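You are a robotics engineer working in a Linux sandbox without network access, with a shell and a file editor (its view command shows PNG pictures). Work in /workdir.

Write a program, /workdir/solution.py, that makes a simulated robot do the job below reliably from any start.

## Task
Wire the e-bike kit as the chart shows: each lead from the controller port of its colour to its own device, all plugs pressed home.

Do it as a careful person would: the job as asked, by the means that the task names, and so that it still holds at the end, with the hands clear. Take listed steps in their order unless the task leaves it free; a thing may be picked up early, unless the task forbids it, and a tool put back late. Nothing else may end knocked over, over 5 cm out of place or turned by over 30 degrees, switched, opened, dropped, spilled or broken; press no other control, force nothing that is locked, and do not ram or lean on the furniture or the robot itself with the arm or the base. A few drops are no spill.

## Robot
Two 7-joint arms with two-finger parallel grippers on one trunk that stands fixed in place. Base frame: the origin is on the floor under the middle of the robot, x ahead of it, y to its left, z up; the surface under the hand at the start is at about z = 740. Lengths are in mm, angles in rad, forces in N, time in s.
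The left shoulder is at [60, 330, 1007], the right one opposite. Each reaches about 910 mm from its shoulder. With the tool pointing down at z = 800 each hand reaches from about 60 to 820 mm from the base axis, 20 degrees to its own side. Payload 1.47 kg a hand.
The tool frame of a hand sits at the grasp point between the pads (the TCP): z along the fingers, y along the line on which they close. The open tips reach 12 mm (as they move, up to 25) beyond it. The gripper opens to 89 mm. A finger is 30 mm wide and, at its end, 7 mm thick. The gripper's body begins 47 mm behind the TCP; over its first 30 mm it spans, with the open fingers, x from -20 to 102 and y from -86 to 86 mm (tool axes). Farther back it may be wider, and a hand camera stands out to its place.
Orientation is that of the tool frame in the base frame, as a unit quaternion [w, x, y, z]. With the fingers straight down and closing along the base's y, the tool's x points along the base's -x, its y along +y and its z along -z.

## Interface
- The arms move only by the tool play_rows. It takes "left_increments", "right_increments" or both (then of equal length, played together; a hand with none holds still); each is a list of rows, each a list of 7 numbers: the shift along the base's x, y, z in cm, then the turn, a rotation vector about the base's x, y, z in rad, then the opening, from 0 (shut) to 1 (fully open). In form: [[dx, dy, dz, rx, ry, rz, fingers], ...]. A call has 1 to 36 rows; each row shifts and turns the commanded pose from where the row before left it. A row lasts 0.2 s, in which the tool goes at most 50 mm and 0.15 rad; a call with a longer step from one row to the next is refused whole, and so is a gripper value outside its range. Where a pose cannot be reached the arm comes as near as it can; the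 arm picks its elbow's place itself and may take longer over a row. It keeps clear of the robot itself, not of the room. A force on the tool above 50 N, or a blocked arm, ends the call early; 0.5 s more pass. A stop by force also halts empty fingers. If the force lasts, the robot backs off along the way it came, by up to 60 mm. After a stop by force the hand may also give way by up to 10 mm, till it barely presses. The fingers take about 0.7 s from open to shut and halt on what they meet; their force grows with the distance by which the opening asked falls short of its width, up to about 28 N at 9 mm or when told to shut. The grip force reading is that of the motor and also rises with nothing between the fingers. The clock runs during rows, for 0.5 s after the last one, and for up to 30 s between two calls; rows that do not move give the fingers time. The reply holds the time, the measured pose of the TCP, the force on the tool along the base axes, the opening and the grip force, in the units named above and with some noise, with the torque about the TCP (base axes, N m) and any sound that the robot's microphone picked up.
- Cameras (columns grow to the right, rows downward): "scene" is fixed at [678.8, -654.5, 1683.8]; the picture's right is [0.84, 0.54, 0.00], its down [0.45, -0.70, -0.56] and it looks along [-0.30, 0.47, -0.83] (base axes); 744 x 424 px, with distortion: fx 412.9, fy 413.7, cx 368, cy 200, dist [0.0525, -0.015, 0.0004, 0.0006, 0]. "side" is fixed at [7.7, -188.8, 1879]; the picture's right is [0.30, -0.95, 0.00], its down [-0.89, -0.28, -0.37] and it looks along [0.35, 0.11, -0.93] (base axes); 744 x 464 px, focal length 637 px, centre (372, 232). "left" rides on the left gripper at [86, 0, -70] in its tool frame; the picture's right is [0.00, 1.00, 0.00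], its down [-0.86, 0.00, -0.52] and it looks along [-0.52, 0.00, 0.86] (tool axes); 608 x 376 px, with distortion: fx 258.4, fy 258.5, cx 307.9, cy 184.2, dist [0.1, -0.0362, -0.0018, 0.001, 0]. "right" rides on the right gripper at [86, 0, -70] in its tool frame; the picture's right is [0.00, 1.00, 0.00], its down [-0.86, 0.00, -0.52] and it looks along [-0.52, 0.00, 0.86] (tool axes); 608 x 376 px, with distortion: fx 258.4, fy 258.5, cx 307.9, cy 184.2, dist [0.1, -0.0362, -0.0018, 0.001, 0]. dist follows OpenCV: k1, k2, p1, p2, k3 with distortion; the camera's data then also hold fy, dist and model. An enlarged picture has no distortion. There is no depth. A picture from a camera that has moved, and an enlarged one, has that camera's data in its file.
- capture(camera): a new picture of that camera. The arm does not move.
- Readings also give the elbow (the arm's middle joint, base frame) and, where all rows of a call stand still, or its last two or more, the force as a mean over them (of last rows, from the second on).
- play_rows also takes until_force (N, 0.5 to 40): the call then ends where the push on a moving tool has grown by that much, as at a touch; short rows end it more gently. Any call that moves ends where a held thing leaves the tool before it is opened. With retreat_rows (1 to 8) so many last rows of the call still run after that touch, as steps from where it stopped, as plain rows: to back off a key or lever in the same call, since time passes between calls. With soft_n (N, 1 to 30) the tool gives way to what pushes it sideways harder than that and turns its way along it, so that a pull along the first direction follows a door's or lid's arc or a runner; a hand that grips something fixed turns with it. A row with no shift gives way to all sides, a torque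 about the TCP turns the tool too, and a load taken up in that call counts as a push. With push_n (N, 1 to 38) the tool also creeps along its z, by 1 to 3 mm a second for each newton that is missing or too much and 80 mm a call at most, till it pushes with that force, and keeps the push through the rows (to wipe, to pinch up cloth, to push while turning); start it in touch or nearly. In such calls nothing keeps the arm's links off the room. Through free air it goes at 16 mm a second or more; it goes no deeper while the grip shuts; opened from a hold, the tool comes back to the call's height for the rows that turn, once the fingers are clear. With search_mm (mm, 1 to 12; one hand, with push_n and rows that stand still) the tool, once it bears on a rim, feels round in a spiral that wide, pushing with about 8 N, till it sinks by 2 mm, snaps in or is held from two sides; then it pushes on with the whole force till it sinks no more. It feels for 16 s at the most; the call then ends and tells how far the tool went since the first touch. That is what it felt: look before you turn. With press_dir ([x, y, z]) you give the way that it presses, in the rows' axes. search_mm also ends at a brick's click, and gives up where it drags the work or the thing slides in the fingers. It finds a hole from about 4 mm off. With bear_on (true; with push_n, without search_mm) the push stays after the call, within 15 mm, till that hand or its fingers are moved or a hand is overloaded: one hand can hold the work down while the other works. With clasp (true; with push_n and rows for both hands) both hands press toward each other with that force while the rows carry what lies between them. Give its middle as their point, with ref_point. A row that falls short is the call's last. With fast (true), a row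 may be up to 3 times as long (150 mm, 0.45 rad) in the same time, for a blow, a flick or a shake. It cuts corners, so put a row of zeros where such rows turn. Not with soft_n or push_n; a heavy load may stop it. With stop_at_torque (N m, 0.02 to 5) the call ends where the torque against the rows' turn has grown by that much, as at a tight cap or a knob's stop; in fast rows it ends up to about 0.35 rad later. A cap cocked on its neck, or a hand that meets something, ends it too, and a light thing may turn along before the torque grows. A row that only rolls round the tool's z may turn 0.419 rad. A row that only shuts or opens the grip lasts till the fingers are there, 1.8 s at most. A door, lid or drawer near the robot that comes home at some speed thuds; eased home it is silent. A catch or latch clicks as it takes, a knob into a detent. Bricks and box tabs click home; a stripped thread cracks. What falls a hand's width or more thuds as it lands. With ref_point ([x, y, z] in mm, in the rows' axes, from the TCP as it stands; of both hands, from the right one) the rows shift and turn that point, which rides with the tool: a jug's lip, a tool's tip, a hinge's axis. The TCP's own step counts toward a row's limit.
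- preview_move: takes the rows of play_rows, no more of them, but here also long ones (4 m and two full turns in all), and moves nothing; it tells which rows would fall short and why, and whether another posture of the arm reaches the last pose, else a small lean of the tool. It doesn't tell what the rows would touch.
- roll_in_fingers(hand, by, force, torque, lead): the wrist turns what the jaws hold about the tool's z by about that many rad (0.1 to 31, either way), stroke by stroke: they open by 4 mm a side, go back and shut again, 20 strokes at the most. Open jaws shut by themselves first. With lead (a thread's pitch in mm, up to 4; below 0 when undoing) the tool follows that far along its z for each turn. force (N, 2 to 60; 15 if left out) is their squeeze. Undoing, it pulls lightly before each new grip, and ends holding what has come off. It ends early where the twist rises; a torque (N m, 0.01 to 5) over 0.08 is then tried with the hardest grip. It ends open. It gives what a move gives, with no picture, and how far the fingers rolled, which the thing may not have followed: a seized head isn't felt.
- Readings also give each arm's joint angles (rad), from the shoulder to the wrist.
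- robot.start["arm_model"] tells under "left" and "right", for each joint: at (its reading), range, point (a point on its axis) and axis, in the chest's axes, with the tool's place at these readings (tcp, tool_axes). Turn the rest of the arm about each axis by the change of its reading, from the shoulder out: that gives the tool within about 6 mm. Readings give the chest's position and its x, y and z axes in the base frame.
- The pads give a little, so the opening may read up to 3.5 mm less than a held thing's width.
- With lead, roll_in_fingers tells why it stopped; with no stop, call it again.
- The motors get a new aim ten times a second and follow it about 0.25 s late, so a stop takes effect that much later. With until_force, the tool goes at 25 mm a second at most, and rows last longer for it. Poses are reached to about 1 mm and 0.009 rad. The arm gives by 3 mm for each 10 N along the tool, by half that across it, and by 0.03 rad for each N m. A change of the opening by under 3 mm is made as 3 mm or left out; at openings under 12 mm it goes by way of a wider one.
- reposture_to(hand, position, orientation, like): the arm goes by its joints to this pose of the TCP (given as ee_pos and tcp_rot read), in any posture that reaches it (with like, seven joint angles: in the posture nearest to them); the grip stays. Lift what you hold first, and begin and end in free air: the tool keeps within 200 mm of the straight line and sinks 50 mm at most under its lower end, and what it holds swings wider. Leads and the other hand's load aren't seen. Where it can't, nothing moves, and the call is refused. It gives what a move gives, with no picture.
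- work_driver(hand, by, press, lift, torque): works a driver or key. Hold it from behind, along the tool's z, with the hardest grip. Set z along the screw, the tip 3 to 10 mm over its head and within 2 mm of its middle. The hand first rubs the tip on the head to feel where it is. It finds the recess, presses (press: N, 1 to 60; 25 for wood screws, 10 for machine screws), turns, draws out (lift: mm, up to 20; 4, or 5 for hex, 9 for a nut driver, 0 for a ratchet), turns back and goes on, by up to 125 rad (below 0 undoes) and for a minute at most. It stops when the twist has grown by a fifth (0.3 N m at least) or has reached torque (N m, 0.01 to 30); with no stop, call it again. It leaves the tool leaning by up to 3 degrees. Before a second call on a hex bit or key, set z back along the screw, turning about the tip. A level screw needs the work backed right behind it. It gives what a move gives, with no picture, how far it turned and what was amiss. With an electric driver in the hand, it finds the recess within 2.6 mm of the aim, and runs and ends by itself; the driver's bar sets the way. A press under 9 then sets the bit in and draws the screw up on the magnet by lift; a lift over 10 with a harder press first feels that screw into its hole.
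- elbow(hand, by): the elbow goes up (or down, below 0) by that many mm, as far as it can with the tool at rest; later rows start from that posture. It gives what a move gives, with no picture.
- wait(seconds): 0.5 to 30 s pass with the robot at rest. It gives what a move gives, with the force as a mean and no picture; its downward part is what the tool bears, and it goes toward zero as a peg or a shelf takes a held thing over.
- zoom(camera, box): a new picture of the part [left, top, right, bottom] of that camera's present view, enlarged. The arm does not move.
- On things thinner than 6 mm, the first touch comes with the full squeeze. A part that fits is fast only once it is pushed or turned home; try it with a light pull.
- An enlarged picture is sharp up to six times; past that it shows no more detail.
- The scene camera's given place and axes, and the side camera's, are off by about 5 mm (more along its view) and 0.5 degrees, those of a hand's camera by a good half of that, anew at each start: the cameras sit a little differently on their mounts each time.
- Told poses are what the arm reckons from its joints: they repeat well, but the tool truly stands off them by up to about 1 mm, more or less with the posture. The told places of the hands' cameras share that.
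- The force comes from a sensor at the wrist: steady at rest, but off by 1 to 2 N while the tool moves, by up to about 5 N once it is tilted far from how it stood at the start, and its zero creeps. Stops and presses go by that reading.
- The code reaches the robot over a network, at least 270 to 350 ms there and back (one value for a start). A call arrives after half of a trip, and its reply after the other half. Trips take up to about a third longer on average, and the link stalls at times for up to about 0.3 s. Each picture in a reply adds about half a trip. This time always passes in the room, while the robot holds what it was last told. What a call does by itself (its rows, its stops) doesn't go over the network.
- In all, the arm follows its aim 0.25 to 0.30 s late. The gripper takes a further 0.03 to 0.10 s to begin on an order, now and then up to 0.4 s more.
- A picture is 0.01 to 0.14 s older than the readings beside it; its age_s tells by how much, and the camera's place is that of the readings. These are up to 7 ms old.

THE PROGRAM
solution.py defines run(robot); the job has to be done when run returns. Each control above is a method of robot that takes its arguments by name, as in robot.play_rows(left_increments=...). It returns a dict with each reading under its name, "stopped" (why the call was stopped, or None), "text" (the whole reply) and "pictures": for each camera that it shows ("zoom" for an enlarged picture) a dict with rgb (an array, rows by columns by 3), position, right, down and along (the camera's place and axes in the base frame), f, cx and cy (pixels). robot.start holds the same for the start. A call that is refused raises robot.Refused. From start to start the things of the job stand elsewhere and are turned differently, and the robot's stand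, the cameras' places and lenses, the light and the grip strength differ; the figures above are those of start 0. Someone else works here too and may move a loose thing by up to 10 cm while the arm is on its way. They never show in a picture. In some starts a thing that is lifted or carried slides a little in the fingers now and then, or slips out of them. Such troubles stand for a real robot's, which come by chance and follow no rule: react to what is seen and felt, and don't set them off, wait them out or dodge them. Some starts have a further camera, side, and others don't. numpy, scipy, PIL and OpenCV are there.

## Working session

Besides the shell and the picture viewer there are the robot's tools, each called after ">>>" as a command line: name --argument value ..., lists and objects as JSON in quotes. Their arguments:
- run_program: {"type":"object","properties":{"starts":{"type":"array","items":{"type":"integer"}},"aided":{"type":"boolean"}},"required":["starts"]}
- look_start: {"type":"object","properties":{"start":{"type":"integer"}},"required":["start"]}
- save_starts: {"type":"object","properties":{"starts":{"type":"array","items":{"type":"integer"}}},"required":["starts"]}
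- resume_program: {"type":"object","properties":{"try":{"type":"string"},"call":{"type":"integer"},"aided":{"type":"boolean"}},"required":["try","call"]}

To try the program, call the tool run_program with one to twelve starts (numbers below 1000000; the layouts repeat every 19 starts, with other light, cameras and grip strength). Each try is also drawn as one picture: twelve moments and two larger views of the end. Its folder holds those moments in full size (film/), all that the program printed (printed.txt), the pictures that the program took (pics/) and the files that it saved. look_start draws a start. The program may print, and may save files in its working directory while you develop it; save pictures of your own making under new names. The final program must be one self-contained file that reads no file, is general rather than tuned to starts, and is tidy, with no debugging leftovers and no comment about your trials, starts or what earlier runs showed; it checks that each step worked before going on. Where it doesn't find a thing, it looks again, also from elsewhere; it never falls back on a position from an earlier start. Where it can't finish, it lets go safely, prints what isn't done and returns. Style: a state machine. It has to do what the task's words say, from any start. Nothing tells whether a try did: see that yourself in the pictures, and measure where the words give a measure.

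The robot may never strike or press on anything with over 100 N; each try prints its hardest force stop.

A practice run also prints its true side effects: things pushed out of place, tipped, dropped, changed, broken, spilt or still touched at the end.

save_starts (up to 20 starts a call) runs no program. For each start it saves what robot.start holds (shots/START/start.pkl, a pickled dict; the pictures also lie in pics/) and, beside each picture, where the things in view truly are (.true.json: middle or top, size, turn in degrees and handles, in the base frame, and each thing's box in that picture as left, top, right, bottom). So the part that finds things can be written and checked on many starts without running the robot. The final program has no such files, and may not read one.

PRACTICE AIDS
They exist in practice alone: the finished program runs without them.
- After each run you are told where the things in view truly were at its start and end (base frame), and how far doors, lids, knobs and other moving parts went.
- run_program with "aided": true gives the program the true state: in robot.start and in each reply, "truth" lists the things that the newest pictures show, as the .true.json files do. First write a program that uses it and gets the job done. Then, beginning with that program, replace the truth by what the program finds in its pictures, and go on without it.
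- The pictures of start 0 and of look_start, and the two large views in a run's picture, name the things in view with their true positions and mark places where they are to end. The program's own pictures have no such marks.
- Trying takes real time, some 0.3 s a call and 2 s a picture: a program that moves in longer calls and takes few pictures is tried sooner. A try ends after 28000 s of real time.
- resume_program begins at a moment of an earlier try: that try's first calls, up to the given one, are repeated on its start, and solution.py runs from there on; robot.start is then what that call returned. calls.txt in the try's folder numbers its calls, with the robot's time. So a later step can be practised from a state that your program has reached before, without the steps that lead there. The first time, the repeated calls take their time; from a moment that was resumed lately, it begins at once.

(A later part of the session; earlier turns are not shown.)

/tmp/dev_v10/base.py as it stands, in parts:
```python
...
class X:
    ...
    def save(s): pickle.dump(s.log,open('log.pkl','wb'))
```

>>> run_program --starts '[7600,7601,7602,7603,7604,7605,7609,7611,7612,7613,7614,7618]'

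```text
start 7600: the program ran to its end; ended at 1443 s after 710 calls; force stops 0; side effects: none; picture: runs/039_start7600/film.png
truly, at the start (base frame, mm): red lead middle [232.0, 217.0, 743.0]; red plug middle [225.0, 36.0, 747.0], turned 180.0 degrees; red plug middle [224.0, 399.0, 747.0], turned 0.0 degrees; green lead middle [392.0, -275.0, 743.0]; green plug middle [385.0, -93.0, 747.0], turned 0.0 degrees; green plug middle [385.0, -457.0, 747.0], turned 180.0 degrees; white lead middle [427.0, 135.0, 743.0]; white plug middle [425.0, -47.0, 747.0], turned -179.0 degrees; white plug middle [415.0, 316.0, 747.0], turned 2.0 degrees; purple lead middle [246.0, -230.0, 743.0]; purple plug middle [225.0, -49.0, 747.0], turned 5.0 degrees; purple plug middle [253.0, -411.0, 747.0], turned -176.0 degrees; orange lead middle [449.0, -374.0, 743.0]; orange plug middle [439.0, -192.0, 747.0], turned 1.0 degrees; orange plug middle [445.0, -556.0, 747.0], turned -179.0 degrees; yellow lead middle [343.0, 283.0, 743.0]
truly, at the end (base frame, mm): red lead middle [409.0, 219.0, 768.0]; red plug middle [472.0, 78.0, 776.0], turned -85.0 degrees; red plug middle [472.0, 362.0, 776.0], turned -103.0 degrees; green lead middle [394.0, 131.0, 765.0]; green plug middle [472.0, 255.0, 776.0], turned -80.0 degrees; green plug middle [472.0, 6.0, 776.0], turned -92.0 degrees; white lead middle [373.0, 104.0, 757.0]; white plug middle [472.0, 42.0, 776.0], turned 94.0 degrees; white plug middle [472.0, 165.0, 776.0], turned -70.0 degrees; purple lead middle [374.0, -138.0, 759.0]; purple plug middle [472.0, -66.0, 776.0], turned -77.0 degrees; purple plug middle [472.0, -210.0, 776.0], turned -89.0 degrees; orange lead middle [398.0, -157.0, 759.0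]; orange plug middle [472.0, -30.0, 776.0], turned 83.0 degrees; orange plug middle [472.0, -285.0, 776.0], turned -91.0 degrees; yellow lead middle [397.0, -232.0, 768.0]
All seven leads are wired.

start 7601: the program ran to its end; ended at 1266 s after 648 calls; force stops 0; side effects: none; picture: runs/039_start7601/film.png
truly, at the start (base frame, mm): red lead middle [299.0, 281.0, 743.0]; red plug middle [275.0, 100.0, 747.0], turned 174.0 degrees; red plug middle [308.0, 462.0, 747.0], turned -5.0 degrees; green lead middle [442.0, -186.0, 743.0]; green plug middle [428.0, -4.0, 747.0], turned 2.0 degrees; green plug middle [441.0, -367.0, 747.0], turned -178.0 degrees; white lead middle [446.0, 313.0, 744.0]; white plug middle [451.0, 132.0, 748.0], turned -126.0 degrees; white plug middle [426.0, 493.0, 747.0], turned 4.0 degrees; purple lead middle [297.0, -144.0, 745.0]; purple plug middle [293.0, 37.0, 747.0], turned -1.0 degrees; purple plug middle [287.0, -324.0, 747.0], turned 179.0 degrees; orange lead middle [483.0, -170.0, 743.0]; orange plug middle [468.0, 11.0, 747.0], turned 3.0 degrees; orange plug middle [483.0, -352.0, 747.0], turned -178.0 degrees; yellow lead middle [441.0, 163.0, 743.0]
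truly, at the end (base frame, mm): red lead middle [459.0, 269.0, 769.0]; red plug middle [522.0, 128.0, 776.0], turned -91.0 degrees; red plug middle [522.0, 412.0, 776.0], turned 73.0 degrees; green lead middle [444.0, 181.0, 765.0]; green plug middle [522.0, 305.0, 776.0], turned 90.0 degrees; green plug middle [522.0, 56.0, 776.0], turned -88.0 degrees; white lead middle [423.0, 153.0, 758.0]; white plug middle [522.0, 92.0, 776.0], turned -80.0 degrees; white plug middle [522.0, 215.0, 776.0], turned -88.0 degrees; purple lead middle [446.0, -119.0, 765.0]; purple plug middle [522.0, -16.0, 776.0], turned -88.0 degrees; purple plug middle [522.0, -160.0, 776.0], turned -89.0 degrees; orange lead middle [450.0, -108.0, 758.0]; orange plug middle [522.0, 20.0, 776.0], turned 90.0 degrees; orange plug middle [522.0, -235.0, 776.0], turned -91.0 degrees; yellow lead middle [449.0, -181.0, 760.0]
All seven leads are wired.

start 7602: the program ran to its end; ended at 1401 s after 686 calls; force stops 0; side effects: none; picture: runs/039_start7602/film.png
truly, at the start (base frame, mm): red lead middle [389.0, 330.0, 743.0]; red plug middle [414.0, 150.0, 747.0], turned -170.0 degrees; red plug middle [350.0, 508.0, 747.0], turned 10.0 degrees; green lead middle [501.0, -207.0, 743.0]; green plug middle [493.0, -26.0, 747.0], turned 1.0 degrees; green plug middle [495.0, -389.0, 747.0], turned 180.0 degrees; white lead middle [485.0, 286.0, 743.0]; white plug middle [502.0, 105.0, 747.0], turned -173.0 degrees; white plug middle [453.0, 466.0, 747.0], turned 8.0 degrees; purple lead middle [289.0, -221.0, 743.0]; purple plug middle [264.0, -41.0, 747.0], turned 6.0 degrees; purple plug middle [299.0, -402.0, 747.0], turned -175.0 degrees; orange lead middle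 [450.0, -296.0, 743.0]; orange plug middle [404.0, -120.0, 747.0], turned 13.0 degrees; orange plug middle [481.0, -475.0, 747.0], turned -168.0 degrees; yellow lead middle [342.0, 188.0, 743.0]
truly, at the end (base frame, mm): red lead middle [459.0, 220.0, 769.0]; red plug middle [522.0, 78.0, 776.0], turned -91.0 degrees; red plug middle [522.0, 362.0, 776.0], turned -88.0 degrees; green lead middle [444.0, 131.0, 765.0]; green plug middle [522.0, 255.0, 776.0], turned 85.0 degrees; green plug middle [522.0, 6.0, 776.0], turned -92.0 degrees; white lead middle [422.0, 103.0, 758.0]; white plug middle [522.0, 42.0, 776.0], turned 93.0 degrees; white plug middle [522.0, 165.0, 776.0], turned -90.0 degrees; purple lead middle [424.0, -138.0, 759.0]; purple plug middle [522.0, -66.0, 776.0], turned 76.0 degrees; purple plug middle [522.0, -210.0, 776.0], turned -91.0 degrees; orange lead middle [449.0, -158.0, 759.0]; orange plug middle [522.0, -30.0, 776.0], turned 22.0 degrees; orange plug middle [522.0, -285.0, 776.0], turned -95.0 degrees; yellow lead middle [447.0, -231.0, 767.0]
All seven leads are wired.

start 7603: the program ran to its end; ended at 1496 s after 702 calls; force stops 0; side effects: none; picture: runs/039_start7603/film.png
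truly, at the start (base frame, mm): red lead middle [331.0, 186.0, 743.0]; red plug middle [333.0, 4.0, 747.0], turned -177.0 degrees; red plug middle [314.0, 367.0, 747.0], turned 3.0 degrees; green lead middle [523.0, -269.0, 743.0]; green plug middle [530.0, -87.0, 747.0], turned -4.0 degrees; green plug middle [501.0, -449.0, 747.0], turned 175.0 degrees; white lead middle [531.0, 160.0, 743.0]; white plug middle [548.0, -21.0, 747.0], turned -173.0 degrees; white plug middle [500.0, 339.0, 747.0], turned 8.0 degrees; purple lead middle [395.0, -370.0, 743.0]; purple plug middle [370.0, -190.0, 747.0], turned 6.0 degrees; purple plug middle [406.0, -551.0, 747.0], turned -175.0 degrees; orange lead middle [470.0, -217.0, 743.0]; orange plug middle [465.0, -35.0, 747.0], turned 0.0 degrees; orange plug middle [462.0, -399.0, 747.0], turned 179.0 degrees; yellow lead middle [471.0, 221.0, 743.0]
truly, at the end (base frame, mm): red lead middle [510.0, 220.0, 768.0]; red plug middle [572.0, 78.0, 776.0], turned -95.0 degrees; red plug middle [572.0, 362.0, 776.0], turned 50.0 degrees; green lead middle [495.0, 129.0, 763.0]; green plug middle [572.0, 255.0, 776.0], turned 83.0 degrees; green plug middle [572.0, 6.0, 776.0], turned 91.0 degrees; white lead middle [473.0, 103.0, 757.0]; white plug middle [572.0, 42.0, 776.0], turned 87.0 degrees; white plug middle [572.0, 165.0, 776.0], turned -84.0 degrees; purple lead middle [474.0, -138.0, 759.0]; purple plug middle [572.0, -66.0, 776.0], turned -106.0 degrees; purple plug middle [572.0, -210.0, 776.0], turned -92.0 degrees; orange lead middle [499.0, -158.0, 759.0]; orange plug middle [572.0, -30.0, 776.0], turned -88.0 degrees; orange plug middle [572.0, -285.0, 776.0], turned -97.0 degrees; yellow lead middle [497.0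, -231.0, 767.0]
All seven leads are wired.

start 7604: the program ran to its end; ended at 1450 s after 719 calls; force stops 0; side effects: none; picture: runs/039_start7604/film.png
truly, at the start (base frame, mm): red lead middle [415.0, 243.0, 743.0]; red plug middle [371.0, 66.0, 747.0], turned 168.0 degrees; red plug middle [444.0, 422.0, 747.0], turned -11.0 degrees; green lead middle [524.0, -300.0, 743.0]; green plug middle [554.0, -121.0, 747.0], turned -11.0 degrees; green plug middle [480.0, -477.0, 747.0], turned 168.0 degrees; white lead middle [545.0, 223.0, 743.0]; white plug middle [550.0, 41.0, 748.0], turned -21.0 degrees; white plug middle [538.0, 405.0, 747.0], turned 175.0 degrees; purple lead middle [373.0, -398.0, 743.0]; purple plug middle [363.0, -217.0, 747.0], turned 4.0 degrees; purple plug middle [389.0, -580.0, 747.0], turned -176.0 degrees; orange lead middle [477.0, -379.0, 743.0]; orange plug middle [512.0, -200.0, 747.0], turned -8.0 degrees; orange plug middle [458.0, -559.0, 747.0], turned 171.0 degrees; yellow lead middle [520.0, 52.0, 744.0]
truly, at the end (base frame, mm): red lead middle [509.0, 169.0, 768.0]; red plug middle [572.0, 28.0, 776.0], turned 100.0 degrees; red plug middle [572.0, 312.0, 776.0], turned -90.0 degrees; green lead middle [495.0, 82.0, 767.0]; green plug middle [572.0, 205.0, 776.0], turned -90.0 degrees; green plug middle [572.0, -44.0, 776.0], turned -90.0 degrees; white lead middle [473.0, 53.0, 758.0]; white plug middle [572.0, -8.0, 776.0], turned -90.0 degrees; white plug middle [572.0, 115.0, 776.0], turned 88.0 degrees; purple lead middle [474.0, -190.0, 760.0]; purple plug middle [572.0, -116.0, 776.0], turned -86.0 degrees; purple plug middle [572.0, -260.0, 776.0], turned -89.0 degrees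; orange lead middle [497.0, -208.0, 760.0]; orange plug middle [572.0, -80.0, 776.0], turned -90.0 degrees; orange plug middle [572.0, -335.0, 776.0], turned -91.0 degrees; yellow lead middle [500.0, -281.0, 759.0]
All seven leads are wired.

start 7605: the program ran to its end; ended at 1476 s after 694 calls; force stops 0; side effects: none; picture: runs/039_start7605/film.png
truly, at the start (base frame, mm): red lead middle [400.0, -78.0, 743.0]; red plug middle [361.0, -255.0, 747.0], turned 170.0 degrees; red plug middle [424.0, 103.0, 747.0], turned -10.0 degrees; green lead middle [599.0, -655.0, 744.0]; green plug middle [614.0, -474.0, 747.0], turned -1.0 degrees; green plug middle [603.0, -837.0, 747.0], turned 178.0 degrees; white lead middle [565.0, -179.0, 743.0]; white plug middle [509.0, -352.0, 747.0], turned -107.0 degrees; white plug middle [607.0, -2.0, 747.0], turned -15.0 degrees; purple lead middle [460.0, -726.0, 743.0]; purple plug middle [413.0, -550.0, 747.0], turned 13.0 degrees; purple plug middle [493.0, -905.0, 747.0], turned -168.0 degrees; orange lead middle [594.0, -554.0, 743.0]; orange plug middle [560.0, -375.0, 747.0], turned 9.0 degrees; orange plug middle [614.0, -735.0, 747.0], turned -172.0 degrees; yellow lead middle [501.0, -254.0, 743.0]
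truly, at the end (base frame, mm): red lead middle [559.0, -131.0, 768.0]; red plug middle [622.0, -272.0, 776.0], turned 94.0 degrees; red plug middle [622.0, 12.0, 776.0], turned -88.0 degrees; green lead middle [544.0, -221.0, 765.0]; green plug middle [622.0, -95.0, 776.0], turned -89.0 degrees; green plug middle [622.0, -344.0, 776.0], turned -92.0 degrees; white lead middle [523.0, -246.0, 756.0]; white plug middle [622.0, -308.0, 776.0], turned 98.0 degrees; white plug middle [622.0, -185.0, 776.0], turned -80.0 degrees; purple lead middle [525.0, -488.0, 758.0]; purple plug middle [622.0, -416.0, 776.0], turned 78.0 degrees; purple plug middle [622.0, -560.0, 776.0], turned -91.0 degrees; orange lead middle [549.0, -508.0, 760.0]; orange plug middle [622.0, -380.0, 776.0], turned 83.0 degrees; orange plug middle [622.0, -635.0, 776.0], turned -89.0 degrees; yellow lead middle [548.0, -581.0, 763.0]
All seven leads are wired.

start 7609: the program ran to its end; ended at 1473 s after 720 calls; force stops 0; side effects: none; picture: runs/039_start7609/film.png
truly, at the start (base frame, mm): red lead middle [329.0, 382.0, 743.0]; red plug middle [289.0, 205.0, 747.0], turned 169.0 degrees; red plug middle [355.0, 562.0, 747.0], turned -10.0 degrees; green lead middle [401.0, -209.0, 743.0]; green plug middle [387.0, -27.0, 747.0], turned 3.0 degrees; green plug middle [401.0, -390.0, 747.0], turned -178.0 degrees; white lead middle [414.0, 217.0, 743.0]; white plug middle [395.0, 36.0, 747.0], turned 176.0 degrees; white plug middle [419.0, 399.0, 747.0], turned -3.0 degrees; purple lead middle [258.0, -103.0, 743.0]; purple plug middle [242.0, 78.0, 747.0], turned 3.0 degrees; purple plug middle [258.0, -285.0, 747.0], turned -178.0 degrees; orange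 lead middle [354.0, -209.0, 743.0]; orange plug middle [349.0, -28.0, 747.0], turned 0.0 degrees; orange plug middle [345.0, -391.0, 747.0], turned 179.0 degrees; yellow lead middle [377.0, 300.0, 743.0]
truly, at the end (base frame, mm): red lead middle [409.0, 320.0, 769.0]; red plug middle [472.0, 178.0, 776.0], turned -87.0 degrees; red plug middle [472.0, 462.0, 776.0], turned -88.0 degrees; green lead middle [394.0, 231.0, 765.0]; green plug middle [472.0, 355.0, 776.0], turned -76.0 degrees; green plug middle [472.0, 106.0, 776.0], turned -89.0 degrees; white lead middle [372.0, 204.0, 758.0]; white plug middle [472.0, 142.0, 776.0], turned -90.0 degrees; white plug middle [472.0, 265.0, 776.0], turned -80.0 degrees; purple lead middle [374.0, -38.0, 760.0]; purple plug middle [472.0, 34.0, 776.0], turned 86.0 degrees; purple plug middle [472.0, -110.0, 776.0], turned -90.0 degrees; orange lead middle [399.0, -57.0, 760.0]; orange plug middle [472.0, 70.0, 776.0], turned -89.0 degrees; orange plug middle [472.0, -185.0, 776.0], turned -90.0 degrees; yellow lead middle [400.0, -132.0, 761.0]
All seven leads are wired.

start 7611: the program ran to its end; ended at 1500 s after 693 calls; force stops 0; side effects: none; picture: runs/039_start7611/film.png
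truly, at the start (base frame, mm): red lead middle [482.0, 252.0, 743.0]; red plug middle [441.0, 75.0, 747.0], turned 169.0 degrees; red plug middle [509.0, 432.0, 747.0], turned -10.0 degrees; green lead middle [610.0, -280.0, 747.0]; green plug middle [586.0, -93.0, 747.0], turned 0.0 degrees; green plug middle [583.0, -457.0, 747.0], turned 179.0 degrees; white lead middle [568.0, 163.0, 743.0]; white plug middle [593.0, -17.0, 747.0], turned -170.0 degrees; white plug middle [528.0, 340.0, 747.0], turned 11.0 degrees; purple lead middle [366.0, -322.0, 743.0]; purple plug middle [364.0, -140.0, 747.0], turned -1.0 degrees; purple plug middle [354.0, -503.0, 747.0], turned 178.0 degrees; orange lead middle [525.0, -393.0, 743.0]; orange plug middle [506.0, -212.0, 747.0], turned 4.0 degrees; orange plug middle [529.0, -575.0, 747.0], turned -177.0 degrees; yellow lead middle [498.0, 57.0, 743.0]
truly, at the end (base frame, mm): red lead middle [561.0, 170.0, 764.0]; red plug middle [622.0, 28.0, 776.0], turned -88.0 degrees; red plug middle [622.0, 312.0, 776.0], turned -89.0 degrees; green lead middle [542.0, 86.0, 764.0]; green plug middle [622.0, 205.0, 776.0], turned 89.0 degrees; green plug middle [622.0, -44.0, 776.0], turned 89.0 degrees; white lead middle [523.0, 52.0, 756.0]; white plug middle [622.0, -8.0, 776.0], turned 89.0 degrees; white plug middle [622.0, 115.0, 776.0], turned -88.0 degrees; purple lead middle [524.0, -188.0, 759.0]; purple plug middle [622.0, -116.0, 776.0], turned -90.0 degrees; purple plug middle [622.0, -260.0, 776.0], turned -86.0 degrees; orange lead middle [548.0, -208.0, 761.0]; orange plug middle [622.0, -80.0, 776.0], turned -97.0 degrees; orange plug middle [622.0, -335.0, 776.0], turned -87.0 degrees; yellow lead middle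 [547.0, -281.0, 766.0]
All seven leads are wired.

start 7612: the program ran to its end; ended at 1562 s after 735 calls; force stops 0; side effects: none; picture: runs/039_start7612/film.png
truly, at the start (base frame, mm): red lead middle [428.0, 259.0, 743.0]; red plug middle [394.0, 80.0, 747.0], turned 176.0 degrees; red plug middle [460.0, 439.0, 747.0], turned -11.0 degrees; green lead middle [563.0, -299.0, 745.0]; green plug middle [557.0, -120.0, 747.0], turned -173.0 degrees; green plug middle [547.0, -478.0, 747.0], turned -8.0 degrees; white lead middle [558.0, 209.0, 743.0]; white plug middle [570.0, 28.0, 747.0], turned -174.0 degrees; white plug middle [533.0, 389.0, 747.0], turned 6.0 degrees; purple lead middle [469.0, -230.0, 743.0]; purple plug middle [512.0, -54.0, 747.0], turned -16.0 degrees; purple plug middle [412.0, -403.0, 747.0], turned 164.0 degrees; orange lead middle [547.0, -401.0, 744.0]; orange plug middle [510.0, -226.0, 747.0], turned 13.0 degrees; orange plug middle [575.0, -582.0, 747.0], turned -164.0 degrees; yellow lead middle [443.0, 143.0, 743.0]
truly, at the end (base frame, mm): red lead middle [559.0, 170.0, 769.0]; red plug middle [622.0, 28.0, 776.0], turned -79.0 degrees; red plug middle [622.0, 312.0, 776.0], turned -88.0 degrees; green lead middle [544.0, 80.0, 764.0]; green plug middle [622.0, 205.0, 776.0], turned 85.0 degrees; green plug middle [622.0, -44.0, 776.0], turned -89.0 degrees; white lead middle [523.0, 53.0, 757.0]; white plug middle [622.0, -8.0, 776.0], turned 94.0 degrees; white plug middle [622.0, 115.0, 776.0], turned -87.0 degrees; purple lead middle [524.0, -188.0, 760.0]; purple plug middle [622.0, -116.0, 776.0], turned -81.0 degrees; purple plug middle [622.0, -260.0, 776.0], turned -91.0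 degrees; orange lead middle [548.0, -207.0, 760.0]; orange plug middle [622.0, -80.0, 776.0], turned 88.0 degrees; orange plug middle [622.0, -335.0, 776.0], turned -134.0 degrees; yellow lead middle [548.0, -281.0, 762.0]
All seven leads are wired.

start 7613: the program ran to its end; ended at 1421 s after 708 calls; force stops 0; side effects: none; picture: runs/039_start7613/film.png
truly, at the start (base frame, mm): red lead middle [373.0, 232.0, 743.0]; red plug middle [396.0, 51.0, 747.0], turned -171.0 degrees; red plug middle [337.0, 410.0, 747.0], turned 10.0 degrees; green lead middle [533.0, -349.0, 743.0]; green plug middle [491.0, -167.0, 747.0], turned 28.0 degrees; green plug middle [514.0, -531.0, 747.0], turned 32.0 degrees; white lead middle [488.0, 169.0, 743.0]; white plug middle [493.0, -12.0, 747.0], turned -176.0 degrees; white plug middle [468.0, 350.0, 747.0], turned 4.0 degrees; purple lead middle [364.0, -221.0, 743.0]; purple plug middle [335.0, -42.0, 747.0], turned 7.0 degrees; purple plug middle [378.0, -403.0, 747.0], turned -174.0 degrees; orange lead middle [491.0, -276.0, 743.0]; orange plug middle [459.0, -97.0, 747.0], turned 8.0 degrees; orange plug middle [508.0, -457.0, 747.0], turned -173.0 degrees; yellow lead middle [530.0, 147.0, 743.0]
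truly, at the end (base frame, mm): red lead middle [510.0, 170.0, 766.0]; red plug middle [572.0, 28.0, 776.0], turned -90.0 degrees; red plug middle [572.0, 312.0, 776.0], turned -110.0 degrees; green lead middle [491.0, 83.0, 758.0]; green plug middle [572.0, 205.0, 776.0], turned -88.0 degrees; green plug middle [572.0, -44.0, 776.0], turned -94.0 degrees; white lead middle [472.0, 53.0, 759.0]; white plug middle [572.0, -8.0, 776.0], turned -93.0 degrees; white plug middle [572.0, 115.0, 776.0], turned -60.0 degrees; purple lead middle [474.0, -188.0, 760.0]; purple plug middle [572.0, -116.0, 776.0], turned 82.0 degrees; purple plug middle [572.0, -260.0, 776.0], turned -91.0 degrees; orange lead middle [499.0, -208.0, 759.0]; orange plug middle [572.0, -80.0, 776.0], turned -91.0 degrees; orange plug middle [572.0, -335.0, 776.0], turned -90.0 degrees; yellow lead middle [498.0, -282.0, 765.0]
All seven leads are wired.

start 7614: the program ran to its end; ended at 1455 s after 719 calls; force stops 0; side effects: none; picture: runs/039_start7614/film.png
truly, at the start (base frame, mm): red lead middle [288.0, 194.0, 743.0]; red plug middle [300.0, 13.0, 747.0], turned -174.0 degrees; red plug middle [262.0, 374.0, 747.0], turned 6.0 degrees; green lead middle [480.0, -277.0, 745.0]; green plug middle [509.0, -97.0, 747.0], turned -17.0 degrees; green plug middle [448.0, -455.0, 747.0], turned 174.0 degrees; white lead middle [449.0, 197.0, 743.0]; white plug middle [404.0, 21.0, 747.0], turned 167.0 degrees; white plug middle [481.0, 377.0, 747.0], turned -12.0 degrees; purple lead middle [309.0, -319.0, 743.0]; purple plug middle [293.0, -138.0, 747.0], turned 3.0 degrees; purple plug middle [311.0, -501.0, 747.0], turned -178.0 degrees; orange lead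 middle [498.0, -214.0, 743.0]; orange plug middle [476.0, -34.0, 747.0], turned 5.0 degrees; orange plug middle [504.0, -395.0, 747.0], turned -177.0 degrees; yellow lead middle [467.0, 92.0, 743.0]
truly, at the end (base frame, mm): red lead middle [460.0, 219.0, 768.0]; red plug middle [522.0, 78.0, 776.0], turned -106.0 degrees; red plug middle [522.0, 362.0, 776.0], turned -91.0 degrees; green lead middle [445.0, 130.0, 768.0]; green plug middle [522.0, 255.0, 776.0], turned 91.0 degrees; green plug middle [522.0, 6.0, 776.0], turned 95.0 degrees; white lead middle [423.0, 104.0, 758.0]; white plug middle [522.0, 42.0, 776.0], turned 89.0 degrees; white plug middle [522.0, 165.0, 776.0], turned -87.0 degrees; purple lead middle [424.0, -138.0, 759.0]; purple plug middle [522.0, -66.0, 776.0], turned 172.0 degrees; purple plug middle [522.0, -210.0, 776.0], turned -90.0 degrees; orange lead middle [450.0, -158.0, 758.0]; orange plug middle [522.0, -30.0, 776.0], turned 88.0 degrees; orange plug middle [522.0, -285.0, 776.0], turned -93.0 degrees; yellow lead middle [447.0, -232.0, 767.0]
All seven leads are wired.

start 7618: the program ran to its end; ended at 1414 s after 705 calls; force stops 0; side effects: none; picture: runs/039_start7618/film.png
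truly, at the start (base frame, mm): red lead middle [359.0, 315.0, 743.0]; red plug middle [374.0, 134.0, 747.0], turned -173.0 degrees; red plug middle [330.0, 495.0, 747.0], turned 7.0 degrees; green lead middle [546.0, -207.0, 743.0]; green plug middle [531.0, -30.0, 747.0], turned 0.0 degrees; green plug middle [521.0, -394.0, 747.0], turned 178.0 degrees; white lead middle [490.0, 220.0, 744.0]; white plug middle [480.0, 39.0, 747.0], turned -2.0 degrees; white plug middle [491.0, 402.0, 747.0], turned 177.0 degrees; purple lead middle [360.0, -228.0, 743.0]; purple plug middle [345.0, -47.0, 747.0], turned 3.0 degrees; purple plug middle [359.0, -410.0, 747.0], turned -178.0 degrees; orange lead middle [502.0, -276.0, 743.0]; orange plug middle [525.0, -96.0, 747.0], turned -9.0 degrees; orange plug middle [465.0, -454.0, 747.0], turned 170.0 degrees; yellow lead middle [482.0, 260.0, 743.0]
truly, at the end (base frame, mm): red lead middle [510.0, 269.0, 767.0]; red plug middle [572.0, 128.0, 776.0], turned 148.0 degrees; red plug middle [572.0, 412.0, 776.0], turned -88.0 degrees; green lead middle [492.0, 178.0, 764.0]; green plug middle [572.0, 305.0, 776.0], turned 89.0 degrees; green plug middle [572.0, 56.0, 776.0], turned -88.0 degrees; white lead middle [475.0, 134.0, 761.0]; white plug middle [572.0, 92.0, 776.0], turned 91.0 degrees; white plug middle [572.0, 215.0, 776.0], turned -87.0 degrees; purple lead middle [475.0, -88.0, 758.0]; purple plug middle [572.0, -16.0, 776.0], turned 78.0 degrees; purple plug middle [572.0, -160.0, 776.0], turned -30.0 degrees; orange lead middle [499.0, -107.0, 758.0]; orange plug middle [572.0, 20.0, 776.0], turned 89.0 degrees; orange plug middle [572.0, -235.0, 776.0], turned -97.0 degrees; yellow lead middle [497.0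, -181.0, 764.0]
All seven leads are wired.
```

```bash
cd /workdir; cp solution.py /tmp/solution_v10.py; cat > dev/ends.py <<'E'
import glob,sys,os
from PIL import Image,ImageDraw
runs=sorted(glob.glob('/workdir/runs/%s_*'%sys.argv[1]))
W,H=608,150
im=Image.new('RGB',(3*W,H*len(runs))); D=ImageDraw.Draw(im)
for r,d in enumerate(runs):
    fs=sorted((f for f in glob.glob(d+'/pics/*.png') if f.endswith(('left.png','right.png'))),key=lambda f:int(os.path.basename(f).split('_')[0]))[-3:]
    for i,f in enumerate(fs): im.paste(Image.open(f).crop((0,10,W,10+H)),(W*i,H*r))
    D.text((2,H*r+H-12),os.path.basename(d),fill=(0,255,255))
im.save('/tmp/m.png')
E
python3 dev/ends.py 039
```

```text
(no output)
```

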